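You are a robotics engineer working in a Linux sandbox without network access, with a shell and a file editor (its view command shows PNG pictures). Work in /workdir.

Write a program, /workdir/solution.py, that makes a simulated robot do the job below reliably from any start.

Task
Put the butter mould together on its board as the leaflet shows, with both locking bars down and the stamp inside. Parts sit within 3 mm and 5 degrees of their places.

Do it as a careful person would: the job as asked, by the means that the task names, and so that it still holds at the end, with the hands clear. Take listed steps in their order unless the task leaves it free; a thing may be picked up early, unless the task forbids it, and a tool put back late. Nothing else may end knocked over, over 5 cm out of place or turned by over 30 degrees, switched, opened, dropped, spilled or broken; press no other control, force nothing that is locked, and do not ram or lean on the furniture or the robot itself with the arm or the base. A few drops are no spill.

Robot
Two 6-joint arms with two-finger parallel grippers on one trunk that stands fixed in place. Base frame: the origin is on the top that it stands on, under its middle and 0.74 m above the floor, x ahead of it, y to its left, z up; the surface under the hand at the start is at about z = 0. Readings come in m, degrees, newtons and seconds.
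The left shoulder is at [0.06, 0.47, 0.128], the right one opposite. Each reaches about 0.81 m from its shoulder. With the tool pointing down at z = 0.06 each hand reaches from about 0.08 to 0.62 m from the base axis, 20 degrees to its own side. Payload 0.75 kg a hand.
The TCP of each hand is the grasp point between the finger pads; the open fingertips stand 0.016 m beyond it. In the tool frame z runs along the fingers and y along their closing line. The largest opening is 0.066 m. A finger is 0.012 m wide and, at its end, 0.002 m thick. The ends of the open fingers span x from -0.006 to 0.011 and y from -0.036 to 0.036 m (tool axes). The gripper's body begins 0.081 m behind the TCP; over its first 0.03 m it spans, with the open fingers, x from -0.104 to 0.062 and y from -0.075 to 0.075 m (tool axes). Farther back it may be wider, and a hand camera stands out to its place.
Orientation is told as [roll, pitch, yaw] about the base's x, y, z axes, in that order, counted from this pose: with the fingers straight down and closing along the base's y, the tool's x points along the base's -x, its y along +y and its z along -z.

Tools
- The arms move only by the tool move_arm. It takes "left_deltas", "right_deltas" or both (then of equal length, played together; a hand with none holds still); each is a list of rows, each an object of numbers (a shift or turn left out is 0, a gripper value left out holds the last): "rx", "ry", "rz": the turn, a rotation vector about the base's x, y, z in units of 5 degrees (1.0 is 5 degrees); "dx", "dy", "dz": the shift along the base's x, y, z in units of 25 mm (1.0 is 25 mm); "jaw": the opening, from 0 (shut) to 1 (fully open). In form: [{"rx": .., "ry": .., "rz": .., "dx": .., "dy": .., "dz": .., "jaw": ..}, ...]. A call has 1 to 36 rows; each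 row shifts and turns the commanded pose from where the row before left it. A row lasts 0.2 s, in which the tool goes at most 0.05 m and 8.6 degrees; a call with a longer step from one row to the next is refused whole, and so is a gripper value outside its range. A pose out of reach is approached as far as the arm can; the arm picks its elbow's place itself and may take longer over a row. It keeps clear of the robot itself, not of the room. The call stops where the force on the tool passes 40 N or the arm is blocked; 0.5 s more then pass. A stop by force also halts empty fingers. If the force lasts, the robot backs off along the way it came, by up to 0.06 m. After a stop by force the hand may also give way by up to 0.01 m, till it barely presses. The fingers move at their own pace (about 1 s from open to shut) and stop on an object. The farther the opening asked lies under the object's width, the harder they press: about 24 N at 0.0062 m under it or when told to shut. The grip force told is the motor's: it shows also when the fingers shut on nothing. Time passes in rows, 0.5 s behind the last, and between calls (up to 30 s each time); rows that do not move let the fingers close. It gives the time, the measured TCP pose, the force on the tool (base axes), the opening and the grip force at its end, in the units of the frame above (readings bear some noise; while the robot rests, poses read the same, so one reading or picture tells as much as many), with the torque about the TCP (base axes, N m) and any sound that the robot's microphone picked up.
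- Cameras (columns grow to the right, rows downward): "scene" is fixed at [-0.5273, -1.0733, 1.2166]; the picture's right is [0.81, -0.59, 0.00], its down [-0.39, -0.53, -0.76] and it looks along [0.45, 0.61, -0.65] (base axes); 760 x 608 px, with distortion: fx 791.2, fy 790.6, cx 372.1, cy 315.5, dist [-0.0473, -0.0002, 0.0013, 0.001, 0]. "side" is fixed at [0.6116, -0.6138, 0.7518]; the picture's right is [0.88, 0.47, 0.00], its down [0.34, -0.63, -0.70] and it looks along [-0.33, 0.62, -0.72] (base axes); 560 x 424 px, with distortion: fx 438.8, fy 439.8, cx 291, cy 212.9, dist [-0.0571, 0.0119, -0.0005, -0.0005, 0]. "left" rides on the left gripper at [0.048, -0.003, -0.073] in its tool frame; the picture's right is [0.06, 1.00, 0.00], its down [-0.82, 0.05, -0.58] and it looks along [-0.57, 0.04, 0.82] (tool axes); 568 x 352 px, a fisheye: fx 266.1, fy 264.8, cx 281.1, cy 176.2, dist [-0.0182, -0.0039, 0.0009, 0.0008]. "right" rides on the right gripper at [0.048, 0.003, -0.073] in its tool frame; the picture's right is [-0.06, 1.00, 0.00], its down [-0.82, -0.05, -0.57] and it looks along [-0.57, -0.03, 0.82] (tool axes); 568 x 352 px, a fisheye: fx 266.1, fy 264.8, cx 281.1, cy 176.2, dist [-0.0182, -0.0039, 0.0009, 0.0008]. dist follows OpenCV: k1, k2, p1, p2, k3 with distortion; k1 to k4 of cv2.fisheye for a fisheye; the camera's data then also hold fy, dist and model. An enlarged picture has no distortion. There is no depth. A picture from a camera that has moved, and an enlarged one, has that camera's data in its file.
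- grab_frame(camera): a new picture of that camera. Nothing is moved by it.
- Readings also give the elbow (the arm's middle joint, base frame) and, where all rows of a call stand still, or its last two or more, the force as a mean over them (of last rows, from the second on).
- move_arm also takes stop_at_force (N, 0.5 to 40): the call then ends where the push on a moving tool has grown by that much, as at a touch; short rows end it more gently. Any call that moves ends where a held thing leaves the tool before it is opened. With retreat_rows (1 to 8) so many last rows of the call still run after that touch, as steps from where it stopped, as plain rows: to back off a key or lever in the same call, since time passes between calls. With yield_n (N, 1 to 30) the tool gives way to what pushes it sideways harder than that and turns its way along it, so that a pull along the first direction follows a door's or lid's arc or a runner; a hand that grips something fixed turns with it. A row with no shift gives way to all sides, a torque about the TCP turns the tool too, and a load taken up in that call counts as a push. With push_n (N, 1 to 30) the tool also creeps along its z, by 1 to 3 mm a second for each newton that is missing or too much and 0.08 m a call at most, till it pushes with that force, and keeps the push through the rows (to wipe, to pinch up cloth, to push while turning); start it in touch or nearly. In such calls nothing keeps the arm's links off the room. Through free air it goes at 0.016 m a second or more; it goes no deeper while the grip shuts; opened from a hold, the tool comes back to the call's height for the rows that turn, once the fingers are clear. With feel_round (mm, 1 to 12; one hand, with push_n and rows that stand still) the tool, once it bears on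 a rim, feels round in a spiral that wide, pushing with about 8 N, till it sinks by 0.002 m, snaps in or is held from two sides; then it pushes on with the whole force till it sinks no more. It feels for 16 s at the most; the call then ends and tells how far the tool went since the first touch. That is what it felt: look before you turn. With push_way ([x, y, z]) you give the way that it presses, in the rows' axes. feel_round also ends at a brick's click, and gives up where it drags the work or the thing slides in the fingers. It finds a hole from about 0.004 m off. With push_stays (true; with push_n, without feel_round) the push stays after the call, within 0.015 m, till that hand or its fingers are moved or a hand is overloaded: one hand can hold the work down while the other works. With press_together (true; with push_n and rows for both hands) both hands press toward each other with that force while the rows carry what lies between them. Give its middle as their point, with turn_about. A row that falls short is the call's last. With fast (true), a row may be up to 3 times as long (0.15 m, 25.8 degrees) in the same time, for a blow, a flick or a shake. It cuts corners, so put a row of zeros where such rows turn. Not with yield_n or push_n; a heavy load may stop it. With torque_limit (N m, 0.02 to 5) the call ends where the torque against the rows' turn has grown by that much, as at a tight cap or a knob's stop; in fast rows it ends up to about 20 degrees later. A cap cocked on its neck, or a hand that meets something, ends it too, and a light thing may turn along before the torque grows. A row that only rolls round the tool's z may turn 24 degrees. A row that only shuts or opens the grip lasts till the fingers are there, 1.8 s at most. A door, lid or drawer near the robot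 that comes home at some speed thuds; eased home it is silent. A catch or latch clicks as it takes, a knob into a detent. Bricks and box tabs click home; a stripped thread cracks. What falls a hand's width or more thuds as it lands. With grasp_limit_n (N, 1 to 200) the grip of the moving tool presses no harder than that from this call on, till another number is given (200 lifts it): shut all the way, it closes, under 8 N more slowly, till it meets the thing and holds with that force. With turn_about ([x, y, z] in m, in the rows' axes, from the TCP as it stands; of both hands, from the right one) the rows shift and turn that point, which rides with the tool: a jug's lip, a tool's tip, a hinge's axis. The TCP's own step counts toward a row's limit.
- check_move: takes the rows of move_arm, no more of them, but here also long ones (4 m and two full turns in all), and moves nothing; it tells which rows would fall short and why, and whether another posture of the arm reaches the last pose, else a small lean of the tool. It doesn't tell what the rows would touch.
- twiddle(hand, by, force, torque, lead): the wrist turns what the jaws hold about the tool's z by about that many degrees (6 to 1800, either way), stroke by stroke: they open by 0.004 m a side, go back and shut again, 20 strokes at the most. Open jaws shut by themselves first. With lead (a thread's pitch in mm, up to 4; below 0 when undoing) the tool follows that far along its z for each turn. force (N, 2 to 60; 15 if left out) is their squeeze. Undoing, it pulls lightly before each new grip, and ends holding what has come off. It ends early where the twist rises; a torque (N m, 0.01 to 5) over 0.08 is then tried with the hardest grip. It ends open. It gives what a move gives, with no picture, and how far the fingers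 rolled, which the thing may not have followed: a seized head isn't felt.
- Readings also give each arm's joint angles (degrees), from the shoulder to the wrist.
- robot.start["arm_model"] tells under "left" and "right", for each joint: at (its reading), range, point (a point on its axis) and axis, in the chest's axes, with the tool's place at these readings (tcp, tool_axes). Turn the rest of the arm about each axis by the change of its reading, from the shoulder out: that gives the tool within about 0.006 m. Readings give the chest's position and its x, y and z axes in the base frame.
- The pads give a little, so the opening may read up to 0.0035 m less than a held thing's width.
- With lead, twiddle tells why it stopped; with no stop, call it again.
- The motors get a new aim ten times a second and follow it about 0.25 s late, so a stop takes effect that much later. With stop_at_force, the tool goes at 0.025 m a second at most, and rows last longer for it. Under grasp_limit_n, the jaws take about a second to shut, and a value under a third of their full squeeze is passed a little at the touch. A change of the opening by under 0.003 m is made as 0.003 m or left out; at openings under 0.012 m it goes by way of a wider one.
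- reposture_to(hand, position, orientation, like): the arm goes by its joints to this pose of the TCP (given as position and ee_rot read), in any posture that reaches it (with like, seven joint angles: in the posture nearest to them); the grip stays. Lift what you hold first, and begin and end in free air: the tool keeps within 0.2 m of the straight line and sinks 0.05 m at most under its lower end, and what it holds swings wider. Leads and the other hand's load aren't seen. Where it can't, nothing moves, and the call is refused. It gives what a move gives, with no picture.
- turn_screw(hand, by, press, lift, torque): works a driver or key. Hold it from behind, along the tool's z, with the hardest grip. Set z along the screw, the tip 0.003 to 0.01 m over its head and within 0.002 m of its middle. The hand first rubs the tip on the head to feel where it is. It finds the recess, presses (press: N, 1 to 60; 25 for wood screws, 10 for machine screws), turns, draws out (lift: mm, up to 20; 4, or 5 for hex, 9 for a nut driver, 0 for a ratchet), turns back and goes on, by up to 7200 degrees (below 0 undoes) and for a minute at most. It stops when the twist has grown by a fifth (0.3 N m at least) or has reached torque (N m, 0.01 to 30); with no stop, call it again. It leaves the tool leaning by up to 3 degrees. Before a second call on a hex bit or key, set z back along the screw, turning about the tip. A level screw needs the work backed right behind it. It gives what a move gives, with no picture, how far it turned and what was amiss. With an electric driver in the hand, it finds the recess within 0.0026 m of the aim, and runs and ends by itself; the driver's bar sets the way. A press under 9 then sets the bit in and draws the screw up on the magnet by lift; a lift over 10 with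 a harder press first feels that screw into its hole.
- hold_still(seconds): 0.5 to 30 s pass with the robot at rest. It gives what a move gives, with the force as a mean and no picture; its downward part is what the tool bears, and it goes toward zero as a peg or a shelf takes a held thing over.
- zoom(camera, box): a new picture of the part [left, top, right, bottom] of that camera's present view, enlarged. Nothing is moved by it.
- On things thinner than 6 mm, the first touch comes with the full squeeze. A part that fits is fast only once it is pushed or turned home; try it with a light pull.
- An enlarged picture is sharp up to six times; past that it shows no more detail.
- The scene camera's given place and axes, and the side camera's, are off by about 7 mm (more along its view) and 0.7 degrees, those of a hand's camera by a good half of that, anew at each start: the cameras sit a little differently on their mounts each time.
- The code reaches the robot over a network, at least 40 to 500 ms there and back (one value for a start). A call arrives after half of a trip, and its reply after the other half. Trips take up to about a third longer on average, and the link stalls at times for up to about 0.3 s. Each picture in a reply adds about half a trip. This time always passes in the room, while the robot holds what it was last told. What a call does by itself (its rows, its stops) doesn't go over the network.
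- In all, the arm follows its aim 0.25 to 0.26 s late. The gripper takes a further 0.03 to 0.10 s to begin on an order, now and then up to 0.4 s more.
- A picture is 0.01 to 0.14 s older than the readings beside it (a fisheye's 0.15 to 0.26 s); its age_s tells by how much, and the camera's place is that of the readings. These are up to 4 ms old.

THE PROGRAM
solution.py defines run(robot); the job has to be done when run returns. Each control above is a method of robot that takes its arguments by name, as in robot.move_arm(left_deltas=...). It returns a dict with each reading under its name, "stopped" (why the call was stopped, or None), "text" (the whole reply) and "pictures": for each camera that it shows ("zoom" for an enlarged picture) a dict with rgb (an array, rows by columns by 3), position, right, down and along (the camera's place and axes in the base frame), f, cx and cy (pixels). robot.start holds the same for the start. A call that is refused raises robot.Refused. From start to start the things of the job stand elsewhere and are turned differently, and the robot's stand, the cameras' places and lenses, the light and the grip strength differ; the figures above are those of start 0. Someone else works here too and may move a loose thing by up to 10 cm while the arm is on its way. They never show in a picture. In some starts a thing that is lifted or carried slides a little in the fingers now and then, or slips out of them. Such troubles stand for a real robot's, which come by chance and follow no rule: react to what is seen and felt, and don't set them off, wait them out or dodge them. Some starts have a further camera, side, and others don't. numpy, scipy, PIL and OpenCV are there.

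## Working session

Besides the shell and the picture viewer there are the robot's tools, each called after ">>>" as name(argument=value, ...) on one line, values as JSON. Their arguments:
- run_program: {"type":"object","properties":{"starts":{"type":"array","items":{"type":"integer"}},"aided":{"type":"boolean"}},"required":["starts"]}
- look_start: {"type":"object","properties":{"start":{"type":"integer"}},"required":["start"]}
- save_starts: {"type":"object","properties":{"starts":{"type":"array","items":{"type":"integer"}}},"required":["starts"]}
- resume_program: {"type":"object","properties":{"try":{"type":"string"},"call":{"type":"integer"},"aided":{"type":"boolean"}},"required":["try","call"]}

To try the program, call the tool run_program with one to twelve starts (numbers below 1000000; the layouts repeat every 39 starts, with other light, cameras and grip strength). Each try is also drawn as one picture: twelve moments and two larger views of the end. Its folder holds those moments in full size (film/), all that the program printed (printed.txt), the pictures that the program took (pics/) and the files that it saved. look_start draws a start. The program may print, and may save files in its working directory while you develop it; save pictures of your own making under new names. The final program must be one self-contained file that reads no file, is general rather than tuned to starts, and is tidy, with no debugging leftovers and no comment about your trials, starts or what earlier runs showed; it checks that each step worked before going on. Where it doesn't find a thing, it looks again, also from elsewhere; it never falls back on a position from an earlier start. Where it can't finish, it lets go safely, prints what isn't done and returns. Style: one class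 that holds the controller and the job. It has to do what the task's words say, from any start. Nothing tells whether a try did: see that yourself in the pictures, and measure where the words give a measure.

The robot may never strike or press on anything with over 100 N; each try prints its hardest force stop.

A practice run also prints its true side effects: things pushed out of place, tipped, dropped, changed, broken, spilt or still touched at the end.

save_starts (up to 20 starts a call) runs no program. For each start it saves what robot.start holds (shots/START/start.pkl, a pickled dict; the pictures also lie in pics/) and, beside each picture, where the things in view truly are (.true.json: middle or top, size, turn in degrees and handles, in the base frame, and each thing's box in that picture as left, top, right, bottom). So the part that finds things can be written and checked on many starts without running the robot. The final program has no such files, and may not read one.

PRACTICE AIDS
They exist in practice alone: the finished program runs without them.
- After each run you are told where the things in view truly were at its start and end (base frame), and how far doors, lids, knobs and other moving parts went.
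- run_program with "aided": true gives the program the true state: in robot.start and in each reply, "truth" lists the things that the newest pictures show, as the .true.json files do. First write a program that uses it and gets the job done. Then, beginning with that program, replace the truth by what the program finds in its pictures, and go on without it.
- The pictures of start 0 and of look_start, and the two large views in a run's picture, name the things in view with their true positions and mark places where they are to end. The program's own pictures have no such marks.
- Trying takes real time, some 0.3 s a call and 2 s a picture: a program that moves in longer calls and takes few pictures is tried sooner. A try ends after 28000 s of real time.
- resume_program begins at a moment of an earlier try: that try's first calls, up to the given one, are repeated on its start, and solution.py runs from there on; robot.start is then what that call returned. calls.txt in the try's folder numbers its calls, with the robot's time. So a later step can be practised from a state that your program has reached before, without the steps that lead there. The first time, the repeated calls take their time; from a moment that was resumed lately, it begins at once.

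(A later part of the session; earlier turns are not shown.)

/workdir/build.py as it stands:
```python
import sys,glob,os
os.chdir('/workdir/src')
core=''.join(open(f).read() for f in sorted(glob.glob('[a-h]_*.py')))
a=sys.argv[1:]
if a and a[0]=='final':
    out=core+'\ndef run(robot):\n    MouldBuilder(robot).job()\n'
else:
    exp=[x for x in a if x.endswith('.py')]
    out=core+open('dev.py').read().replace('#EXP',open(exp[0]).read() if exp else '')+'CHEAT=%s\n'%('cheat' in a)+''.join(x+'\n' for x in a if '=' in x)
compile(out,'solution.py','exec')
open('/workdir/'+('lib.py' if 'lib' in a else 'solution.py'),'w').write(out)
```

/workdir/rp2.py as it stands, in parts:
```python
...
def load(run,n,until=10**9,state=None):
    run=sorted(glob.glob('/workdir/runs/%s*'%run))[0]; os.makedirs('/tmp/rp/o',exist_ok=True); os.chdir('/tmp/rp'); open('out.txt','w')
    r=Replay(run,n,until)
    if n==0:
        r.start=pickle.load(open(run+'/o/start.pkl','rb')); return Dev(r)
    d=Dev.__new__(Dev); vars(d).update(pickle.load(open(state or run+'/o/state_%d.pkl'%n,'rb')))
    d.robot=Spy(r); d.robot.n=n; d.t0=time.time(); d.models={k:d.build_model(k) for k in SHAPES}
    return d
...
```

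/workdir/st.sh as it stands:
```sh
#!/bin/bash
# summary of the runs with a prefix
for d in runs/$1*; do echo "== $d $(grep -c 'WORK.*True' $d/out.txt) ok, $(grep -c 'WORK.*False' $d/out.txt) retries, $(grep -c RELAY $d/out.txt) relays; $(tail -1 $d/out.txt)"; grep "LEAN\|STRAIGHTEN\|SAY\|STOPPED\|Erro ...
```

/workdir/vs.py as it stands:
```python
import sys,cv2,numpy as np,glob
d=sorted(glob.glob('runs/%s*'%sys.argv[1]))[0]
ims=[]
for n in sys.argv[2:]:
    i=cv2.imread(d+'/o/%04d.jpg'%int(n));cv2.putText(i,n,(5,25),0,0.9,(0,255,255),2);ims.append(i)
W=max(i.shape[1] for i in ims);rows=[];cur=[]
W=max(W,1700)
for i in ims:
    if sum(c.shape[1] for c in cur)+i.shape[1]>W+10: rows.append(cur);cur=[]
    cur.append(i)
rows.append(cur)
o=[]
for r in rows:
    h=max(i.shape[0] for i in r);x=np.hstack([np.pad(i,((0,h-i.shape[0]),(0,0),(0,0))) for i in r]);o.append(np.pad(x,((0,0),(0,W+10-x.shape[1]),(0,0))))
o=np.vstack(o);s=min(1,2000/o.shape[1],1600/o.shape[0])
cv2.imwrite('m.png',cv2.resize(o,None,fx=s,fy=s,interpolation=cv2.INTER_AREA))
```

```bash
cd /workdir && python3 - <<'EOF'
import cv2,numpy as np
rows=[]
for r,n in (('025_start127',134),('025_start126',183),('021_start104',385)):
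    i=cv2.imread(f'runs/{r}/o/{n:04d}.jpg'); cv2.putText(i,f'{r} {n}',(5,25),0,0.9,(0,255,255),2); rows.append(i)
W=max(i.shape[1] for i in rows); o=np.vstack([np.pad(i,((0,0),(0,W-i.shape[1]),(0,0))) for i in rows]); s=2000/W
cv2.imwrite('m.png',cv2.resize(o,None,fx=s,fy=s,interpolation=cv2.INTER_AREA))
EOF
awk '$1>=110 && $1<=176' runs/025_start127/out.txt | cut -c1-190
```

```text
 114  322   look r 1 d [  2.20   2.17  -1.13 |  0.16  -0.21  -0.03]  bo1.00 en1.00 en1.00 ba1.00
 116  324   look r 1 d [  0.01   0.10  -0.23 |  0.05   0.06  -0.05]  bo1.00 en1.00 en1.00 ba0.88
 122  334   look r 2 d [  0.04   0.11  -0.18 | -0.11  -0.00  -0.00] grip [ -0.63  -0.39   0.29 |  0.37  -0.21  -0.86] bo1.00 en1.00 si0.88 en*1.00
 126  342   look r 2 d [ -0.49  -0.29   1.45 | -0.13   0.38  -0.12] grip [  4.39  -0.00  -3.04 | -0.03  -1.25   0.25] bo1.00 si0.93 en1.00 si0.94 en*0.59
 134  357   look r 4 d [ -0.09   0.06  -0.11 |  0.08  -0.17   0.02] grip [ -1.56  -0.16   2.69 | -0.05   1.43  -0.34] bo1.00 si0.93 en1.00 si0.97 ba1.00 en*0.54
 134  358    step end to 58.500 [  1.08  -1.05  72.60 | -0.61   6.05   0.23] load 0.0 
 135  360    step end to 58.500 [ -0.83  -0.70  66.96 | -0.23   6.66   0.31] load 0.0 
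 136  361    step end to 58.500 [ -0.36  -0.31  63.27 | -0.23   6.66   0.30] load 0.3 
 137  363    step end to 58.500 [ -1.01   0.58  60.29 | -0.10   6.78  -0.10] load -0.2 
 138  364    step end to 58.500 [ -1.62  -0.18  58.39 | -0.10   6.78  -0.11] load 0.3 
 138  364    step end to 53.500 [ -1.62  -0.18  58.39 | -0.10   6.78  -0.11] load 0.3 
 139  365    step end to 53.500 [ -1.24   0.07  56.59 | -0.11   6.78  -0.01] load -0.7 
 140  367    step end to 53.500 [ -1.75  -0.45  54.90 | -0.10   6.88  -0.11] load 1.4 
 141  369    step end to 53.500 [ -2.12  -0.39  54.70 | -0.11   6.98  -0.01] load 5.6 
 142  370   look r 1 d [ -0.13   0.24   0.13 | -0.12   0.06  -0.02] grip [  0.23   0.15  -0.08 |  0.10  -0.89   0.17] bo1.00 si0.90 en0.75 si0.99 ba1.00 en*0.57
 143  373    step end to 53.500 [ -1.55   0.86  52.70 |  0.26   7.75  -0.08] load -0.7 stuck 1
 143  373    step end to 50 [ -1.55   0.86  52.70 |  0.26   7.75  -0.08] load -0.7 
 144  375    step end to 50 [  0.42   0.63  49.59 |  0.16   7.55  -0.08] load -1.5 
 145  377    step end to 50 [  2.14   0.95  49.78 |  0.46   7.05   0.00] load -1.7 
 146  379    step end to 50 [  2.15   0.84  49.88 |  0.45   7.05   0.10] load -1.7 
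 147  381    step end to 50 [  0.43  -1.17  49.53 | -0.18   7.32   0.44] load 0.4 
 147  381    step end to 45 [  0.43  -1.17  49.53 | -0.18   7.32   0.44] load 0.4 
 148  383    step end to 45 [ -0.29  -0.70  49.21 | -0.32   7.13  -0.25] load -0.8 
 149  384    step end to 45 [ -0.57  -0.60  49.12 | -0.31   7.24  -0.45] load -0.4 
 150  386    step end to 45 [ -0.43  -0.97  48.02 | -0.31   7.24  -0.45] load 0.9 
 151  388    step end to 45 [  0.12  -0.71  46.62 | -0.82   7.53  -0.22] load 2.2 
 152  390    step end to 45 [  3.37  -0.48  41.94 | -0.23   7.04  -0.07] load -1.7 
 153  392    step end to 45 [  3.52  -0.32  40.14 |  0.04   6.84   0.31] load -1.4 
 154  394    step end to 45 [  3.24  -0.41  39.74 |  0.13   6.83   0.51] load -1.5 
 155  396    step end to 45 [  2.56   0.33  39.75 |  0.13   6.83   0.41] load -1.9 
 155  396    step end to 36 [  2.56   0.33  39.75 |  0.13   6.83   0.41] load -1.9 
 156  398    step end to 36 [  0.80   0.31  37.90 |  0.07   4.19   0.10] load -1.2 
 157  399    step end to 36 [ -0.74   0.17  36.05 |  0.09   1.65  -0.01] load -1.2 
 157  399    step end to 0 [ -0.74   0.17  36.05 |  0.09   1.65  -0.01] load -1.2 
 158  401    step end to 0 [  0.83  -0.27  30.18 |  0.30   0.65  -0.12] load -1.7 
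 159  403    step end to 0 [ -1.84  -0.69  26.16 |  0.10   0.54  -0.22] load 0.4 
 160  406    step end to 0 [ -1.54  -0.44  20.56 | -0.10   0.54  -0.22] load -0.9 
 161  407    step end to 0 [  0.93  -0.73  14.98 |  0.00  -0.07   0.17] load -0.1 
 162  410    step end to 0 [  0.44  -0.50   9.58 | -0.10  -0.07   0.06] load -0.2 
 163  412    step end to 0 [ -0.77   0.15   4.28 | -0.20   0.02   0.06] load -0.1 
 164  414    step end to 0 [ -1.12  -0.04   2.77 | -0.30   0.12   0.06] load 0.2 
 165  416    step end to 0 [ -1.50   0.10   0.77 | -0.40   0.23  -0.34] load 0.9 
 166  418    step end to 0 [ -1.69   0.40   0.17 | -0.40   0.33  -0.34] load 2.8 
 167  420    step end to 0 [ -1.60   0.42   0.07 | -0.39   0.34  -0.44] load 7.1 
 167  420 WORK end True calls 33
 170  425 LEAN 11.500 [ -0.74   1.60   1.49 | 11.89  -0.07   0.02]
 170  425   look r 2 d [  0.22   0.68  -0.18 |  0.04  -0.09   0.05] grip [  0.80   0.01  -0.38 | -0.03   0.56  -0.12] bo0.83 si0.89 si0.12 ba1.00 en*0.98 en1.00
 170  425 RELEASE [  3.38   0.35  -0.70 |  0.53   0.04  -0.51] [ 1.9  1.  11.3] board [363.7 -26.5]
 175  433   look r 2 d [  0.02  -0.21   0.54 | -0.01   0.11  -0.00]  bo0.97 si0.98 en1.00 si0.89 en0.99 ba1.00
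 175  433 STRAIGHTEN
```

View /workdir/m.png

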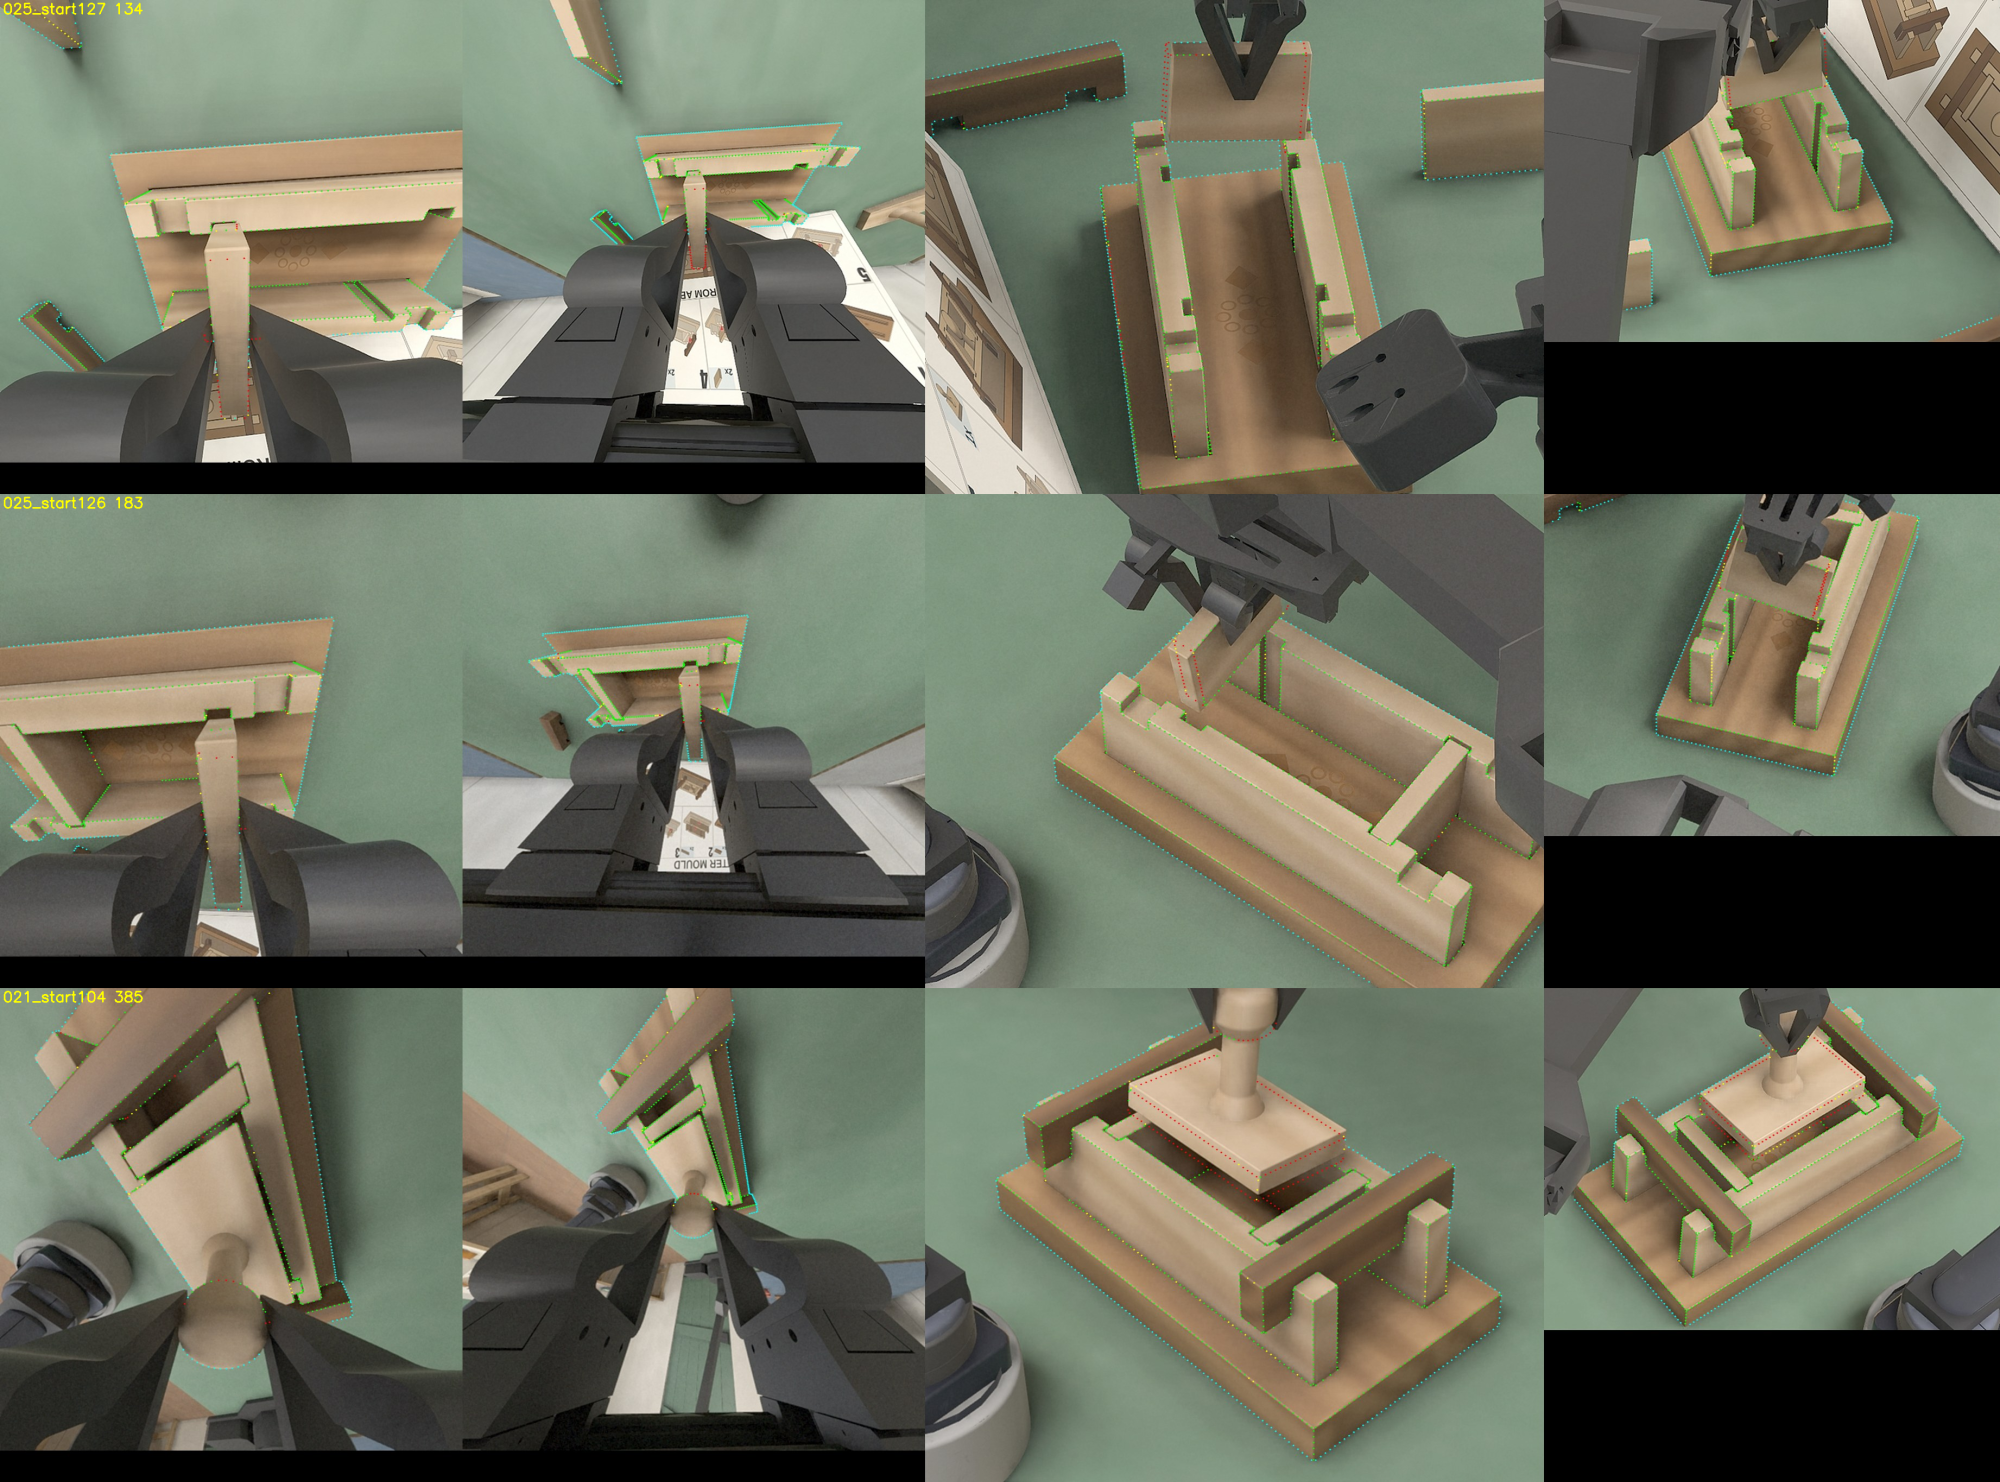

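```bash
cd /workdir && python3 build.py "SETBACKS=14" && rm -rf runs/00*
```

```text
(no output)
```

>>> run_program(starts=[122,132,133,134,135,136,137,138,152,153,154,155])

```text
start 122: the program ran to its end; ended at 588 s after 511 calls; force stops 0; side effects: none; picture: runs/028_start122/film.png
truly, at the start (base frame, m): mould board middle [0.38, -0.011, 0.011], turned 58.0 degrees; grooved mould side middle [0.163, -0.029, 0.03], turned -67.0 degrees; mould end middle [0.134, -0.189, 0.026], turned -90.0 degrees; notched locking bar middle [0.469, -0.242, 0.014], turned -152.0 degrees; grooved mould side middle [0.383, 0.379, 0.03], turned 15.0 degrees; mould end middle [0.36, -0.257, 0.026], turned -96.0 degrees; notched locking bar middle [0.319, -0.366, 0.014], turned -88.0 degrees; butter stamp middle [0.346, 0.216, 0.042], turned 74.0 degrees; mould leaflet middle [0.619, 0.024, 0.133], turned -90.0 degrees
truly, at the end (base frame, m): mould board middle [0.376, -0.019, 0.011], turned 58.0 degrees; grooved mould side middle [0.408, -0.039, 0.044], turned 58.0 degrees; mould end middle [0.405, 0.029, 0.048], turned 58.0 degrees; notched locking bar middle [0.42, 0.052, 0.07], turned -122.0 degrees; grooved mould side middle [0.343, 0.001, 0.044], turned -122.0 degrees; mould end middle [0.346, -0.066, 0.048], turned -122.0 degrees; notched locking bar middle [0.332, -0.09, 0.07], turned -122.0 degrees; butter stamp middle [0.375, -0.019, 0.064], turned 58.0 degrees
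The mould is put together.

start 132: the program ran to its end; ended at 451 s after 382 calls; force stops 0; side effects: none; picture: runs/028_start132/film.png
truly, at the start (base frame, m): mould board middle [0.213, 0.04, 0.011], turned -175.0 degrees; grooved mould side middle [0.124, 0.236, 0.03], turned -72.0 degrees; mould end middle [0.119, -0.192, 0.026], turned -101.0 degrees; notched locking bar middle [0.209, -0.151, 0.014], turned 9.0 degrees; grooved mould side middle [0.275, 0.254, 0.03], turned 81.0 degrees; mould end middle [0.313, -0.231, 0.026], turned -75.0 degrees; notched locking bar middle [0.301, -0.317, 0.014], turned 38.0 degrees; butter stamp middle [0.385, 0.181, 0.042], turned -90.0 degrees; mould leaflet middle [0.584, -0.022, 0.133], turned -92.0 degrees
truly, at the end (base frame, m): mould board middle [0.212, 0.04, 0.011], turned -175.0 degrees; grooved mould side middle [0.215, 0.002, 0.044], turned 5.0 degrees; mould end middle [0.268, 0.045, 0.048], turned -175.0 degrees; notched locking bar middle [0.13, 0.033, 0.07], turned 5.0 degrees; grooved mould side middle [0.209, 0.078, 0.044], turned -175.0 degrees; mould end middle [0.156, 0.036, 0.048], turned 5.0 degrees; notched locking bar middle [0.295, 0.047, 0.07], turned 5.0 degrees; butter stamp middle [0.212, 0.041, 0.064], turned -175.0 degrees
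Looking again: the bar slipped out of the fingers.
The mould is put together.

start 133: the program ran to its end; ended at 583 s after 491 calls; force stops 0; side effects: none; picture: runs/028_start133/film.png
truly, at the start (base frame, m): mould board middle [0.435, 0.142, 0.011], turned -91.0 degrees; grooved mould side middle [0.222, 0.39, 0.03], turned 88.0 degrees; mould end middle [0.223, -0.157, 0.026], turned -112.0 degrees; notched locking bar middle [0.27, -0.012, 0.014], turned 127.0 degrees; grooved mould side middle [0.148, 0.071, 0.03], turned -77.0 degrees; mould end middle [0.358, -0.208, 0.026], turned -78.0 degrees; notched locking bar middle [0.38, -0.332, 0.014], turned -78.0 degrees; butter stamp middle [0.333, 0.377, 0.042], turned 78.0 degrees; mould leaflet middle [0.63, -0.009, 0.133], turned -91.0 degrees
truly, at the end (base frame, m): mould board middle [0.435, 0.143, 0.011], turned -91.0 degrees; grooved mould side middle [0.473, 0.143, 0.044], turned 89.0 degrees; mould end middle [0.436, 0.2, 0.048], turned -91.0 degrees; notched locking bar middle [0.436, 0.227, 0.07], turned -91.0 degrees; grooved mould side middle [0.397, 0.145, 0.044], turned -91.0 degrees; mould end middle [0.434, 0.087, 0.048], turned 89.0 degrees; notched locking bar middle [0.433, 0.061, 0.07], turned 89.0 degrees; butter stamp middle [0.434, 0.146, 0.064], turned 89.0 degrees
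Looking again: the stamp is not where it was.
The mould is put together.

start 134: the program ran to its end; ended at 416 s after 367 calls; force stops 0; side effects: none; picture: runs/028_start134/film.png
truly, at the start (base frame, m): mould board middle [0.233, 0.021, 0.011], turned -15.0 degrees; grooved mould side middle [0.325, 0.32, 0.03], turned -106.0 degrees; mould end middle [0.237, -0.156, 0.026], turned -89.0 degrees; notched locking bar middle [0.33, -0.263, 0.014], turned -165.0 degrees; grooved mould side middle [0.186, 0.233, 0.03], turned -111.0 degrees; mould end middle [0.16, -0.214, 0.026], turned -101.0 degrees; notched locking bar middle [0.455, 0.0, 0.014], turned -151.0 degrees; butter stamp middle [0.489, 0.262, 0.042], turned 164.0 degrees; mould leaflet middle [0.632, -0.082, 0.133], turned -94.0 degrees
truly, at the end (base frame, m): mould board middle [0.23, 0.021, 0.011], turned -15.0 degrees; grooved mould side middle [0.239, 0.057, 0.044], turned 165.0 degrees; mould end middle [0.176, 0.035, 0.048], turned -15.0 degrees; notched locking bar middle [0.149, 0.042, 0.07], turned 165.0 degrees; grooved mould side middle [0.22, -0.016, 0.044], turned -15.0 degrees; mould end middle [0.284, 0.007, 0.048], turned -15.0 degrees; notched locking bar middle [0.31, 0.0, 0.07], turned 165.0 degrees; butter stamp middle [0.229, 0.022, 0.064], turned 165.0 degrees
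The mould is put together.

start 135: the program ran to its end; ended at 499 s after 374 calls; force stops 0; side effects: none; picture: runs/028_start135/film.png
truly, at the start (base frame, m): mould board middle [0.215, -0.025, 0.011], turned -59.0 degrees; grooved mould side middle [0.337, 0.202, 0.03], turned 159.0 degrees; mould end middle [0.238, -0.203, 0.026], turned -112.0 degrees; notched locking bar middle [0.414, 0.027, 0.014], turned 67.0 degrees; grooved mould side middle [0.148, 0.257, 0.03], turned 74.0 degrees; mould end middle [0.159, -0.269, 0.026], turned -97.0 degrees; notched locking bar middle [0.43, -0.288, 0.014], turned -152.0 degrees; butter stamp middle [0.51, 0.331, 0.042], turned 175.0 degrees; mould leaflet middle [0.62, -0.08, 0.133], turned -86.0 degrees
truly, at the end (base frame, m): mould board middle [0.215, -0.026, 0.011], turned -60.0 degrees; grooved mould side middle [0.247, -0.006, 0.044], turned 120.0 degrees; mould end middle [0.185, 0.023, 0.048], turned 120.0 degrees; notched locking bar middle [0.172, 0.047, 0.07], turned -60.0 degrees; grooved mould side middle [0.181, -0.044, 0.044], turned -60.0 degrees; mould end middle [0.242, -0.074, 0.048], turned -60.0 degrees; notched locking bar middle [0.256, -0.097, 0.07], turned -60.0 degrees; butter stamp middle [0.213, -0.024, 0.064], turned 120.0 degrees
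The mould is put together.

start 136: the program ran to its end; ended at 460 s after 383 calls; force stops 0; side effects: none; picture: runs/028_start136/film.png
truly, at the start (base frame, m): mould board middle [0.312, -0.012, 0.011], turned -2.0 degrees; grooved mould side middle [0.336, 0.237, 0.03], turned -78.0 degrees; mould end middle [0.111, -0.171, 0.026], turned -123.0 degrees; notched locking bar middle [0.202, -0.177, 0.014], turned 24.0 degrees; grooved mould side middle [0.146, 0.211, 0.03], turned 79.0 degrees; mould end middle [0.223, -0.3, 0.026], turned -77.0 degrees; notched locking bar middle [0.396, -0.358, 0.014], turned -145.0 degrees; butter stamp middle [0.474, 0.164, 0.042], turned -153.0 degrees; mould leaflet middle [0.618, -0.157, 0.133], turned -99.0 degrees
truly, at the end (base frame, m): mould board middle [0.311, -0.012, 0.011], turned -2.0 degrees; grooved mould side middle [0.31, -0.05, 0.044], turned -2.0 degrees; mould end middle [0.367, -0.014, 0.048], turned 178.0 degrees; notched locking bar middle [0.228, -0.009, 0.07], turned -2.0 degrees; grooved mould side middle [0.313, 0.026, 0.044], turned 178.0 degrees; mould end middle [0.255, -0.01, 0.048], turned -2.0 degrees; notched locking bar middle [0.394, -0.015, 0.07], turned -2.0 degrees; butter stamp middle [0.31, -0.011, 0.064], turned 178.0 degrees
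Looking again: the bar slipped out of the fingers.
The mould is put together.

start 137: the program ran to its end; ended at 492 s after 408 calls; force stops 0; side effects: none; picture: runs/028_start137/film.png
truly, at the start (base frame, m): mould board middle [0.29, 0.093, 0.011], turned -90.0 degrees; grooved mould side middle [0.313, 0.325, 0.03], turned 4.0 degrees; mould end middle [0.237, -0.076, 0.026], turned -57.0 degrees; notched locking bar middle [0.453, -0.073, 0.014], turned -28.0 degrees; grooved mould side middle [0.417, 0.16, 0.03], turned -107.0 degrees; mould end middle [0.28, -0.22, 0.026], turned -84.0 degrees; notched locking bar middle [0.413, -0.257, 0.014], turned 95.0 degrees; butter stamp middle [0.088, 0.156, 0.042], turned -78.0 degrees; mould leaflet middle [0.623, -0.06, 0.133], turned -87.0 degrees
truly, at the end (base frame, m): mould board middle [0.29, 0.095, 0.011], turned -89.0 degrees; grooved mould side middle [0.251, 0.095, 0.044], turned -89.0 degrees; mould end middle [0.289, 0.151, 0.048], turned -89.0 degrees; notched locking bar middle [0.289, 0.179, 0.07], turned 91.0 degrees; grooved mould side middle [0.328, 0.096, 0.044], turned 91.0 degrees; mould end middle [0.29, 0.039, 0.048], turned 91.0 degrees; notched locking bar middle [0.291, 0.012, 0.07], turned 91.0 degrees; butter stamp middle [0.289, 0.097, 0.064], turned -89.0 degrees
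The mould is put together.

start 138: the program ran to its end; ended at 416 s after 374 calls; force stops 0; side effects: none; picture: runs/028_start138/film.png
truly, at the start (base frame, m): mould board middle [0.147, -0.053, 0.011], turned -85.0 degrees; grooved mould side middle [0.174, 0.189, 0.03], turned 13.0 degrees; mould end middle [0.081, -0.257, 0.026], turned -96.0 degrees; notched locking bar middle [0.325, -0.173, 0.014], turned -128.0 degrees; grooved mould side middle [0.296, 0.038, 0.03], turned 89.0 degrees; mould end middle [0.058, -0.316, 0.026], turned -81.0 degrees; notched locking bar middle [0.297, -0.301, 0.014], turned 109.0 degrees; butter stamp middle [0.213, 0.311, 0.042], turned 100.0 degrees; mould leaflet middle [0.537, -0.137, 0.133], turned -89.0 degrees
truly, at the end (base frame, m): mould board middle [0.146, -0.052, 0.011], turned -85.0 degrees; grooved mould side middle [0.108, -0.056, 0.044], turned -85.0 degrees; mould end middle [0.151, -0.109, 0.048], turned -85.0 degrees; notched locking bar middle [0.139, 0.03, 0.07], turned -85.0 degrees; grooved mould side middle [0.184, -0.05, 0.044], turned 95.0 degrees; mould end middle [0.141, 0.004, 0.048], turned -85.0 degrees; notched locking bar middle [0.153, -0.136, 0.07], turned 95.0 degrees; butter stamp middle [0.146, -0.051, 0.064], turned 95.0 degrees; mould leaflet middle [0.537, -0.137, 0.133], turned -89.0 degrees
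The mould is put together.

start 152: the program ran to its end; ended at 629 s after 510 calls; force stops 0; side effects: none; picture: runs/028_start152/film.png
truly, at the start (base frame, m): mould board middle [0.224, -0.02, 0.011], turned -132.0 degrees; grooved mould side middle [0.324, 0.423, 0.03], turned -51.0 degrees; mould end middle [0.177, -0.2, 0.026], turned -105.0 degrees; notched locking bar middle [0.299, -0.376, 0.014], turned -16.0 degrees; grooved mould side middle [0.217, 0.193, 0.03], turned -174.0 degrees; mould end middle [0.294, -0.278, 0.026], turned -92.0 degrees; notched locking bar middle [0.452, -0.082, 0.014], turned -120.0 degrees; butter stamp middle [0.438, 0.185, 0.042], turned 53.0 degrees; mould leaflet middle [0.643, 0.034, 0.133], turned -92.0 degrees
truly, at the end (base frame, m): mould board middle [0.225, -0.02, 0.011], turned -132.0 degrees; grooved mould side middle [0.195, 0.005, 0.044], turned -132.0 degrees; mould end middle [0.187, -0.063, 0.048], turned 49.0 degrees; notched locking bar middle [0.169, -0.082, 0.07], turned 48.0 degrees; grooved mould side middle [0.253, -0.045, 0.044], turned 48.0 degrees; mould end middle [0.263, 0.022, 0.048], turned -131.0 degrees; notched locking bar middle [0.28, 0.042, 0.07], turned 48.0 degrees; butter stamp middle [0.224, -0.02, 0.064], turned 50.0 degrees
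Looking again: the side slipped out of the fingers.
Looking again: the right arm finds no way.
Looking again: the side is not where it was.
The mould is put together.

start 153: the program ran to its end; ended at 460 s after 367 calls; force stops 0; side effects: none; picture: runs/028_start153/film.png
truly, at the start (base frame, m): mould board middle [0.199, -0.012, 0.011], turned 56.0 degrees; grooved mould side middle [0.488, 0.259, 0.03], turned 2.0 degrees; mould end middle [0.377, -0.085, 0.026], turned -103.0 degrees; notched locking bar middle [0.428, -0.194, 0.014], turned -49.0 degrees; grooved mould side middle [0.185, 0.296, 0.03], turned 100.0 degrees; mould end middle [0.311, -0.273, 0.026], turned -117.0 degrees; notched locking bar middle [0.45, -0.305, 0.014], turned -121.0 degrees; butter stamp middle [0.448, 0.032, 0.042], turned -23.0 degrees; mould leaflet middle [0.632, 0.017, 0.133], turned -90.0 degrees
truly, at the end (base frame, m): mould board middle [0.2, -0.01, 0.011], turned 56.0 degrees; grooved mould side middle [0.168, 0.011, 0.044], turned -124.0 degrees; mould end middle [0.168, -0.057, 0.048], turned 56.0 degrees; notched locking bar middle [0.154, -0.079, 0.07], turned 56.0 degrees; grooved mould side middle [0.231, -0.031, 0.044], turned 56.0 degrees; mould end middle [0.231, 0.037, 0.048], turned -124.0 degrees; notched locking bar middle [0.245, 0.059, 0.07], turned -124.0 degrees; butter stamp middle [0.2, -0.01, 0.064], turned -124.0 degrees
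The mould is put together.

start 154: the program ran to its end; ended at 284 s after 225 calls; force stops 0; side effects: none; picture: runs/028_start154/film.png
truly, at the start (base frame, m): mould board middle [0.216, 0.058, 0.011], turned -7.0 degrees; grooved mould side middle [0.067, 0.305, 0.03], turned -164.0 degrees; mould end middle [0.276, -0.129, 0.026], turned -95.0 degrees; notched locking bar middle [0.458, 0.154, 0.014], turned 163.0 degrees; grooved mould side middle [0.339, 0.364, 0.03], turned 94.0 degrees; mould end middle [0.158, -0.094, 0.026], turned -95.0 degrees; notched locking bar middle [0.375, -0.209, 0.014], turned -138.0 degrees; butter stamp middle [0.519, 0.325, 0.042], turned 177.0 degrees; mould leaflet middle [0.63, -0.022, 0.133], turned -91.0 degrees
truly, at the end (base frame, m): mould board middle [0.215, 0.059, 0.011], turned -7.0 degrees; grooved mould side middle [0.075, 0.333, 0.008], turned -172.0 degrees; mould end middle [0.276, -0.129, 0.026], turned -95.0 degrees; notched locking bar middle [0.458, 0.154, 0.014], turned 163.0 degrees; grooved mould side middle [0.22, 0.097, 0.044], turned 173.0 degrees; mould end middle [0.158, -0.094, 0.026], turned -95.0 degrees; notched locking bar middle [0.375, -0.209, 0.014], turned -138.0 degrees; butter stamp middle [0.519, 0.325, 0.042], turned 177.0 degrees
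Looking again: the side slipped out of the fingers.
Looking again: stopped in row 33 (left hand): the arm was blocked (arm near the robot's body); the commanded pose is now the measured one.
Looking again: the left arm finds no way.
Looking again: the left arm finds no way.
Looking again: the left arm finds no way.
Looking again: the left arm finds no way.
Looking again: the left arm finds no way.
Looking again: the left arm finds no way.
Looking again: the left arm finds no way.
Looking again: the left arm finds no way.
Looking again: the left arm finds no way.
Looking again: the left arm finds no way.
Giving up: no arm can bring the side to its place. Not in place: side, end, end, bar, bar, stamp.

start 155: the program ran to its end; ended at 626 s after 490 calls; force stops 0; side effects: none; picture: runs/028_start155/film.png
truly, at the start (base frame, m): mould board middle [0.329, 0.04, 0.011], turned 88.0 degrees; grooved mould side middle [0.051, 0.199, 0.03], turned 108.0 degrees; mould end middle [0.189, -0.115, 0.026], turned -89.0 degrees; notched locking bar middle [0.369, -0.314, 0.014], turned 40.0 degrees; grooved mould side middle [0.204, 0.323, 0.03], turned 70.0 degrees; mould end middle [0.211, -0.243, 0.026], turned -91.0 degrees; notched locking bar middle [0.121, -0.103, 0.014], turned -172.0 degrees; butter stamp middle [0.368, 0.334, 0.042], turned 50.0 degrees; mould leaflet middle [0.562, -0.085, 0.133], turned -97.0 degrees
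truly, at the end (base frame, m): mould board middle [0.329, 0.041, 0.011], turned 88.0 degrees; grooved mould side middle [0.366, 0.04, 0.044], turned 88.0 degrees; mould end middle [0.33, 0.097, 0.048], turned 88.0 degrees; notched locking bar middle [0.331, 0.125, 0.07], turned -92.0 degrees; grooved mould side middle [0.291, 0.042, 0.044], turned -92.0 degrees; mould end middle [0.327, -0.015, 0.048], turned -92.0 degrees; notched locking bar middle [0.327, -0.041, 0.07], turned 88.0 degrees; butter stamp middle [0.329, 0.042, 0.064], turned 88.0 degrees
Looking again: the side slipped out of the fingers.
Looking again: the side is the other way round.
The mould is put together.
```

```bash
cd /workdir; ./st.sh 028 5 | cut -c1-150; awk '$1>=56' runs/028_start154/out.txt | grep -v "step" | cut -c1-230 | head -70
```

```text
== runs/028_start122 7 ok, 1 retries, 2 relays;  511  912 END sim 588.000 robot wall 812.488
 328  621 WORK bar False calls 49
== runs/028_start132 7 ok, 0 retries, 0 relays;  382  721 END sim 450.700 robot wall 628.718
 263  511 FORGET bar [ 0.312 -0.305  0.125]
 263  511   STOPPED the bar slipped out of the fingers stopped in row 6 (right hand): the held thing left the tool; the commanded pose is now the meas
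 263  511 SAY Looking again: the bar slipped out of the fingers.
== runs/028_start133 7 ok, 0 retries, 3 relays;  491  883 END sim 582.600 robot wall 782.512
 476  852 FORGET stamp [0.437 0.143 0.022]
 476  852 SAY Looking again: the stamp is not where it was.
== runs/028_start134 7 ok, 0 retries, 0 relays;  367  677 END sim 416.200 robot wall 597.060
== runs/028_start135 7 ok, 0 retries, 0 relays;  374  754 END sim 499.100 robot wall 668.270
== runs/028_start136 7 ok, 0 retries, 0 relays;  383  750 END sim 460.400 robot wall 644.658
 219  461 FORGET bar [ 0.205 -0.176  0.038]
 219  461   STOPPED the bar slipped out of the fingers stopped in row 6 (right hand): the held thing left the tool; the commanded pose is now the meas
 219  461 SAY Looking again: the bar slipped out of the fingers.
== runs/028_start137 7 ok, 0 retries, 1 relays;  408  767 END sim 492.200 robot wall 668.378
== runs/028_start138 7 ok, 0 retries, 0 relays;  374  674 END sim 415.900 robot wall 595.824
== runs/028_start152 7 ok, 0 retries, 3 relays;  510  992 END sim 629.100 robot wall 871.999
  70  189 FORGET side [0.229 0.149 0.122]
  70  189   STOPPED the side slipped out of the fingers stopped in row 8 (left hand): the held thing left the tool; the commanded pose is now the meas
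  70  189 SAY Looking again: the side slipped out of the fingers.
 139  330 SAY Looking again: the right arm finds no way.
 181  408 SAY Looking again: the side is not where it was.
== runs/028_start153 7 ok, 0 retries, 0 relays;  367  726 END sim 460.000 robot wall 639.074
== runs/028_start154 1 ok, 0 retries, 11 relays;  225  605 END sim 284.400 robot wall 354.428
  68  193 FORGET side [0.072 0.294 0.12 ]
  68  193   STOPPED the side slipped out of the fingers stopped in row 6 (left hand): the held thing left the tool; the commanded pose is now the meas
  68  193 SAY Looking again: the side slipped out of the fingers.
  82  233   STOPPED stopped in row 33 (left hand): the arm was blocked (arm near the robot's body); the commanded pose is now the measured one stopped
  82  233 SAY Looking again: stopped in row 33 (left hand): the arm was blocked (arm near the robot's body); the commanded pose is now the measured on
== runs/028_start155 7 ok, 0 retries, 2 relays;  490  936 END sim 626.300 robot wall 817.414
  23  124 FORGET side [0.053 0.201 0.04 ]
  23  124   STOPPED the side slipped out of the fingers stopped in row 6 (left hand): the held thing left the tool; the commanded pose is now the meas
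  23  124 SAY Looking again: the side slipped out of the fingers.
  42  160 SAY Looking again: the side is the other way round.
  59  176   look l 1 d [  3.94   1.81  -0.08 | -0.38  -0.49  -0.04]  bo1.00 si0.97
  61  178   look l 1 d [  0.11   0.11  -0.13 |  0.05  -0.08   0.01]  bo1.00 si0.92
  66  188   look l 2 d [  0.08   0.04   0.15 | -0.01  -0.01   0.03] grip [  0.33  -1.47   0.18 |  0.10   0.01   0.01] bo1.00 si*0.70
  68  193 FORGET side [0.072 0.294 0.12 ]
  68  193   STOPPED the side slipped out of the fingers stopped in row 6 (left hand): the held thing left the tool; the commanded pose is now the measured one
  68  193 SAY Looking again: the side slipped out of the fingers.
  80  214 SCAN llssssrrxxxx lost [] bo(220,56,-7) en(163,-97,175) en(280,-132,-4) ba(379,-212,132) st(523,323,177) ba(462,152,73) si(82,300,-172 up[ 0.  1. -0.])
  80  219 PLAN side left lean 34>56 up [ 0.  1. -0.] [ 9.  7. 30.] from [0.082 0.3  ] to [0.244 0.18  0.105] RELAY
  82  233   STOPPED stopped in row 33 (left hand): the arm was blocked (arm near the robot's body); the commanded pose is now the measured one stopped in row 33 (left hand): the arm was blocked (arm near the robot's body); the com
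  82  233 SAY Looking again: stopped in row 33 (left hand): the arm was blocked (arm near the robot's body); the commanded pose is now the measured one.
  93  252 SCAN sssllrrxxx lost [] bo(220,56,-7) en(163,-97,175) en(280,-132,-4) ba(379,-212,132) st(523,323,177) ba(462,152,73) si(83,301,-172 up[-0.  1. -0.])
  93  256 PLAN side left lean 34>56 up [-0.  1. -0.] [ 9.  7. 30.] from [0.083 0.301] to [0.276 0.172 0.105] RELAY
  94      SHORT check_move 7 rows: left hand would fall short: row 6, 7 (row 6: the arm would meet the robot's body; short by 0.017 m and 0.0 degrees; no clear posture reaches the last pose from here)
  95      SHORT check_move 18 rows: left hand would fall short: row 18 (row 18: the arm would meet the robot's body; short by 0.018 m and 3.0 degrees; no clear posture reaches the last pose from here)
  96      SHORT check_move 14 rows: left hand would fall short: row 13, 14 (row 13: the arm would meet the robot's body; short by 0.014 m and 3.0 degrees; no clear posture reaches the last pose from here)
  96  263 SAY Looking again: the left arm finds no way.
 106  277 SCAN sssllrrxxx lost [] bo(220,56,-7) en(163,-97,175) en(281,-132,-4) ba(380,-212,132) st(524,323,177) ba(462,152,73) si(83,301,-172 up[-0.  1. -0.])
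 106  282 PLAN side left lean 34>56 up [-0.  1. -0.] [-9.  7. 30.] from [0.083 0.301] to [0.28  0.208 0.105] RELAY
 107      SHORT check_move 19 rows: left hand would fall short: row 19 (row 19: the arm would meet the robot's body; short by 0.025 m and 0.0 degrees; no clear posture reaches the last pose from here; it does with the tool turned 
 108      SHORT check_move 21 rows: left hand would fall short: row 21 (row 21: the arm would meet the robot's body; short by 0.021 m and 9.0 degrees; no clear posture reaches the last pose from here; it does with the tool turned 
 109      SHORT check_move 19 rows: left hand would fall short: row 19 (row 19: the arm would meet the robot's body; short by 0.019 m and 2.0 degrees; no clear posture reaches the last pose from here; it does with the tool turned 
 109  299 SAY Looking again: the left arm finds no way.
 119  312 SCAN sssllrrxxx lost [] bo(220,57,-7) en(163,-97,175) en(281,-131,-4) ba(380,-211,132) st(524,323,177) ba(462,153,73) si(83,301,-172 up[-0.  1. -0.])
 119  316 PLAN side left lean 40>50 up [-0.  1. -0.] [10.  6. 30.] from [0.083 0.301] to [0.428 0.036 0.105] RELAY
 120      SHORT check_move 32 rows: left hand would fall short: row 31, 32 (row 31: the arm would meet the robot's body; short by 0.013 m and 0.0 degrees; no clear posture reaches the last pose from here)
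 121      SHORT check_move 32 rows: left hand would fall short: row 31, 32 (row 31: the arm would meet the robot's body; short by 0.012 m and 1.0 degrees; no clear posture reaches the last pose from here)
 122      SHORT check_move 34 rows: left hand would fall short: row 34 (row 34: the arm would meet the robot's body; short by 0.019 m and 2.0 degrees; no clear posture reaches the last pose from here)
 122  333 SAY Looking again: the left arm finds no way.
 132  346 SCAN sssllrrxxx lost [] bo(220,57,-7) en(163,-97,175) en(281,-131,-4) ba(380,-211,132) st(524,323,178) ba(462,153,73) si(83,301,-172 up[-0.  1. -0.])
 132  350 PLAN side left lean 40>50 up [-0.  1. -0.] [-10.   6.  30.] from [0.083 0.301] to [0.268 0.176 0.105] RELAY
 133      SHORT check_move 24 rows: left hand would fall short: row 24 (row 24: the arm would meet the robot's body; short by 0.025 m and 0.0 degrees; no clear posture reaches the last pose from here; it does with the tool turned 
 134      SHORT check_move 30 rows: left hand would fall short: row 27 .. (row 27: the arm would meet the robot's body; short by 0.004 m and 3.0 degrees; no clear posture reaches the last pose from here; it does with the tool turn
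 135      SHORT check_move 28 rows: left hand would fall short: row 27, 28 (row 27: the arm would meet the robot's body; short by 0.014 m and 5.0 degrees; no clear posture reaches the last pose from here; it does with the tool tur
 135  359 SAY Looking again: the left arm finds no way.
 145  372 SCAN sssllrrxxx lost [] bo(220,57,-7) en(163,-97,175) en(281,-131,-5) ba(380,-211,132) st(524,323,177) ba(462,153,73) si(83,301,-172 up[-0.  1. -0.])
 145  377 PLAN side left lean 18>72 up [-0.  1. -0.] [-5.  9. 30.] from [0.083 0.301] to [0.292 0.168 0.105] RELAY
 146      SHORT check_move 19 rows: left hand would fall short: row 19 (row 19: the arm would meet the robot's body; short by 0.018 m and 0.0 degrees; no clear posture reaches the last pose from here)
 147      SHORT check_move 20 rows: left hand would fall short: row 20 (row 20: the arm would meet the robot's body; short by 0.016 m and 8.0 degrees; no clear posture reaches the last pose from here)
 148      SHORT check_move 35 rows: left hand would fall short: row 35 (row 35: the arm would meet the robot's body; short by 0.009 m and 3.0 degrees; no clear posture reaches the last pose from here)
 148  390 SAY Looking again: the left arm finds no way.
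 158  404 SCAN sssllrrxxx lost [] bo(220,57,-7) en(163,-97,175) en(281,-131,-4) ba(380,-212,132) st(524,323,177) ba(462,152,73) si(83,301,-172 up[-0.  1. -0.])
 158  408 PLAN side left lean 26>64 up [-0.  1. -0.] [ 7.  8. 30.] from [0.083 0.301] to [0.408 0.016 0.105] RELAY
 159      SHORT check_move 34 rows: left hand would fall short: row 33, 34 (row 33: the arm would meet the robot's body; short by 0.01 m and 0.0 degrees; no clear posture reaches the last pose from here)
 160      SHORT check_move 19 rows: left hand would fall short: row 19 (row 19: the arm would meet the robot's body; short by 0.032 m and 7.0 degrees; no clear posture reaches the last pose from here)
 161      SHORT check_move 20 rows: left hand would fall short: row 20 (row 20: the arm would meet the robot's body; short by 0.03 m and 6.0 degrees; no clear posture reaches the last pose from here)
 161  435 SAY Looking again: the left arm finds no way.
 171  450 SCAN sssllrrxxx lost [] bo(220,57,-7) en(163,-97,175) en(281,-131,-4) ba(380,-212,132) st(524,323,178) ba(462,153,73) si(83,301,-172 up[-0.  1. -0.])
 171  454 PLAN side left lean 18>72 up [-0.  1. -0.] [ 5.  9. 30.] from [0.083 0.301] to [0.18  0.188 0.105] RELAY
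 172      SHORT check_move 14 rows: left hand would fall short: row 13, 14 (row 13: the arm would meet the robot's body; short by 0.015 m and 7.0 degrees; no clear posture reaches the last pose from here)
 173      SHORT check_move 10 rows: left hand would fall short: row 10 (row 10: the arm would meet the robot's body; short by 0.021 m and 2.0 degrees; no clear posture reaches the last pose from here)
 174      SHORT check_move 20 rows: left hand would fall short: row 19, 20 (row 19: the arm would meet the robot's body; short by 0.006 m and 3.0 degrees; no clear posture reaches the last pose from here)
 174  465 SAY Looking again: the left arm finds no way.
 184  479 SCAN sssllrrxxx lost [] bo(220,57,-7) en(163,-97,175) en(281,-131,-4) ba(380,-212,132) st(524,323,178) ba(462,153,73) si(83,301,-172 up[-0.  1. -0.])
 184  481 PLAN side left lean 26>64 up [-0.  1. -0.] [-7.  8. 30.] from [0.083 0.301] to [ 0.392 -0.108  0.105] RELAY
 185      SHORT check_move 21 rows: left hand would fall short: row 21 (row 21: the arm would meet the robot's body; short by 0.017 m and 0.0 degrees; no clear posture reaches the last pose from here)
 186      SHORT check_move 21 rows: left hand would fall short: row 21 (row 21: the arm would meet the robot's body; short by 0.02 m and 4.0 degrees; no clear posture reaches the last pose from here)
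 187      SHORT check_move 26 rows: left hand would fall short: row 26 (row 26: the arm would meet the robot's body; short by 0.011 m and 2.0 degrees; no clear posture reaches the last pose from here)
 187  499 SAY Looking again: the left arm finds no way.
 197  513 SCAN sssllrrxxx lost [] bo(220,57,-7) en(163,-97,175) en(281,-132,-4) ba(380,-212,132) st(524,323,178) ba(462,152,73) si(83,301,-172 up[-0.  1. -0.])
 197  516 PLAN side left lean 40>50 up [-0.  1. -0.] [-10.   6.  30.] from [0.083 0.301] to [0.02  0.24  0.105] RELAY
 198      SHORT check_move 31 rows: left hand would fall short: row 30, 31 (row 30: the arm would meet the robot's body; short by 0.011 m and 4.0 degrees; no clear posture reaches the last pose from here)
 199      SHORT check_move 23 rows: left hand would fall short: row 23 (row 23: the arm would meet the robot's body; short by 0.024 m and 2.0 degrees; no clear posture reaches the last pose from here; it does with the tool turned 
 200      SHORT check_move 25 rows: left hand would fall short: row 25 (row 25: the arm would meet the robot's body; short by 0.015 m and 6.0 degrees; no clear posture reaches the last pose from here; it does with the tool turned 
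 200  545 SAY Looking again: the left arm finds no way.
 210  558 SCAN sssllrrxxx lost [] bo(220,57,-7) en(163,-97,175) en(281,-131,-4) ba(380,-212,132) st(524,323,178) ba(462,152,73) si(83,301,-172 up[-0.  1. -0.])
 210  560 PLAN side left lean 26>64 up [-0.  1. -0.] [ 7.  8. 30.] from [0.083 0.301] to [ 0.472 -0.016  0.105] RELAY
 211      SHORT check_move 35 rows: left hand would fall short: row 34, 35 (row 34: the arm would meet the robot's body; short by 0.012 m and 3.0 degrees; no clear posture reaches the last pose from here)
 212      SHORT check_move 29 rows: left hand would fall short: row 27, 28, 29 (row 27: the arm would meet the robot's body; short by 0.01 m and 6.0 degrees; no clear posture reaches the last pose from here)
 213      SHORT check_move 35 rows: left hand would fall short: row 34, 35 (row 34: the arm would meet the robot's body; short by 0.015 m and 7.0 degrees; no clear posture reaches the last pose from here)
 213  583 SAY Looking again: the left arm finds no way.
```

```bash
cd /workdir && python3 vs.py 028_start154 80; tail -8 runs/028_start154/out.txt | cut -c1-250; python3 - <<'EOF'
import pickle,lib
f=open('runs/028_start154/o/rec.pkl','rb')
try:
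  while 1:
    n,k,a,r=pickle.load(f)
    if n in (81,82,94,107): print(n,k,r['text'][:700],'\n')
except EOFError: pass
EOF
```

```text
 210  560 PLAN side left lean 26>64 up [-0.  1. -0.] [ 7.  8. 30.] from [0.083 0.301] to [ 0.472 -0.016  0.105] RELAY
 211      SHORT check_move 35 rows: left hand would fall short: row 34, 35 (row 34: the arm would meet the robot's body; short by 0.012 m and 3.0 degrees; no clear posture reaches the last pose from here)
 212      SHORT check_move 29 rows: left hand would fall short: row 27, 28, 29 (row 27: the arm would meet the robot's body; short by 0.01 m and 6.0 degrees; no clear posture reaches the last pose from here)
 213      SHORT check_move 35 rows: left hand would fall short: row 34, 35 (row 34: the arm would meet the robot's body; short by 0.015 m and 7.0 degrees; no clear posture reaches the last pose from here)
 213  583 SAY Looking again: the left arm finds no way.
 223  597 SCAN sssllrrxxx lost [] bo(220,57,-7) en(163,-97,175) en(281,-132,-4) ba(380,-212,132) st(524,323,177) ba(462,152,73) si(83,301,-172 up[-0.  1. -0.])
 223  598 SAY Giving up: no arm can bring the side to its place. Not in place: side, end, end, bar, bar, stamp.
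 225  605 END sim 284.400 robot wall 354.428
81 check_move every row is in reach 

82 move_arm t: 107.9
left_position: [0.0328, 0.3187, 0.1299]
left_ee_rot: [2.2, -33.2, 5.5]
left_wrist_force: [0.1, 1.0, -0.3]
left_torque: [0.0, 0.04, 0.02]
left_grip_width: 0.0659
left_grip_force: 0.1
left_joint angles: [128.6, -21.1, 0.0, 137.3, -21.4, 89.9, 139.8]
left_elbow: [0.0931, 0.511, 0.4289]
right_position: [0.3188, -0.4906, 0.2512]
right_ee_rot: [2.0, -0.2, -2.0]
right_wrist_force: [0.4, -0.7, 0.3]
right_torque: [0.0, 0.01, -0.03]
right_grip_width: 0.0659
right_grip_force: 0.0
right_joint angles: [-6.1, -18.8, 0.0, 105.0, 2.0, 93.7, -4.0]
right_elbow: [0.0199, -0.466, 0.4311]
left joints allow a turn about the tool's z of: [310.0, -30.0]
chest position: [0.0002, 0.0001, 0.1279]
chest axes:  

94 check_move left hand would fall short: row 6, 7 (row 6: the arm would meet the robot's body; short by 0.017 m and 0.0 degrees; no clear posture reaches the last pose from here) 

107 check_move left hand would fall short: row 19 (row 19: the arm would meet the robot's body; short by 0.025 m and 0.0 degrees; no clear posture reaches the last pose from here; it does with the tool turned by [25.0, 3.0, -17.0] degrees about the base axes) 
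```

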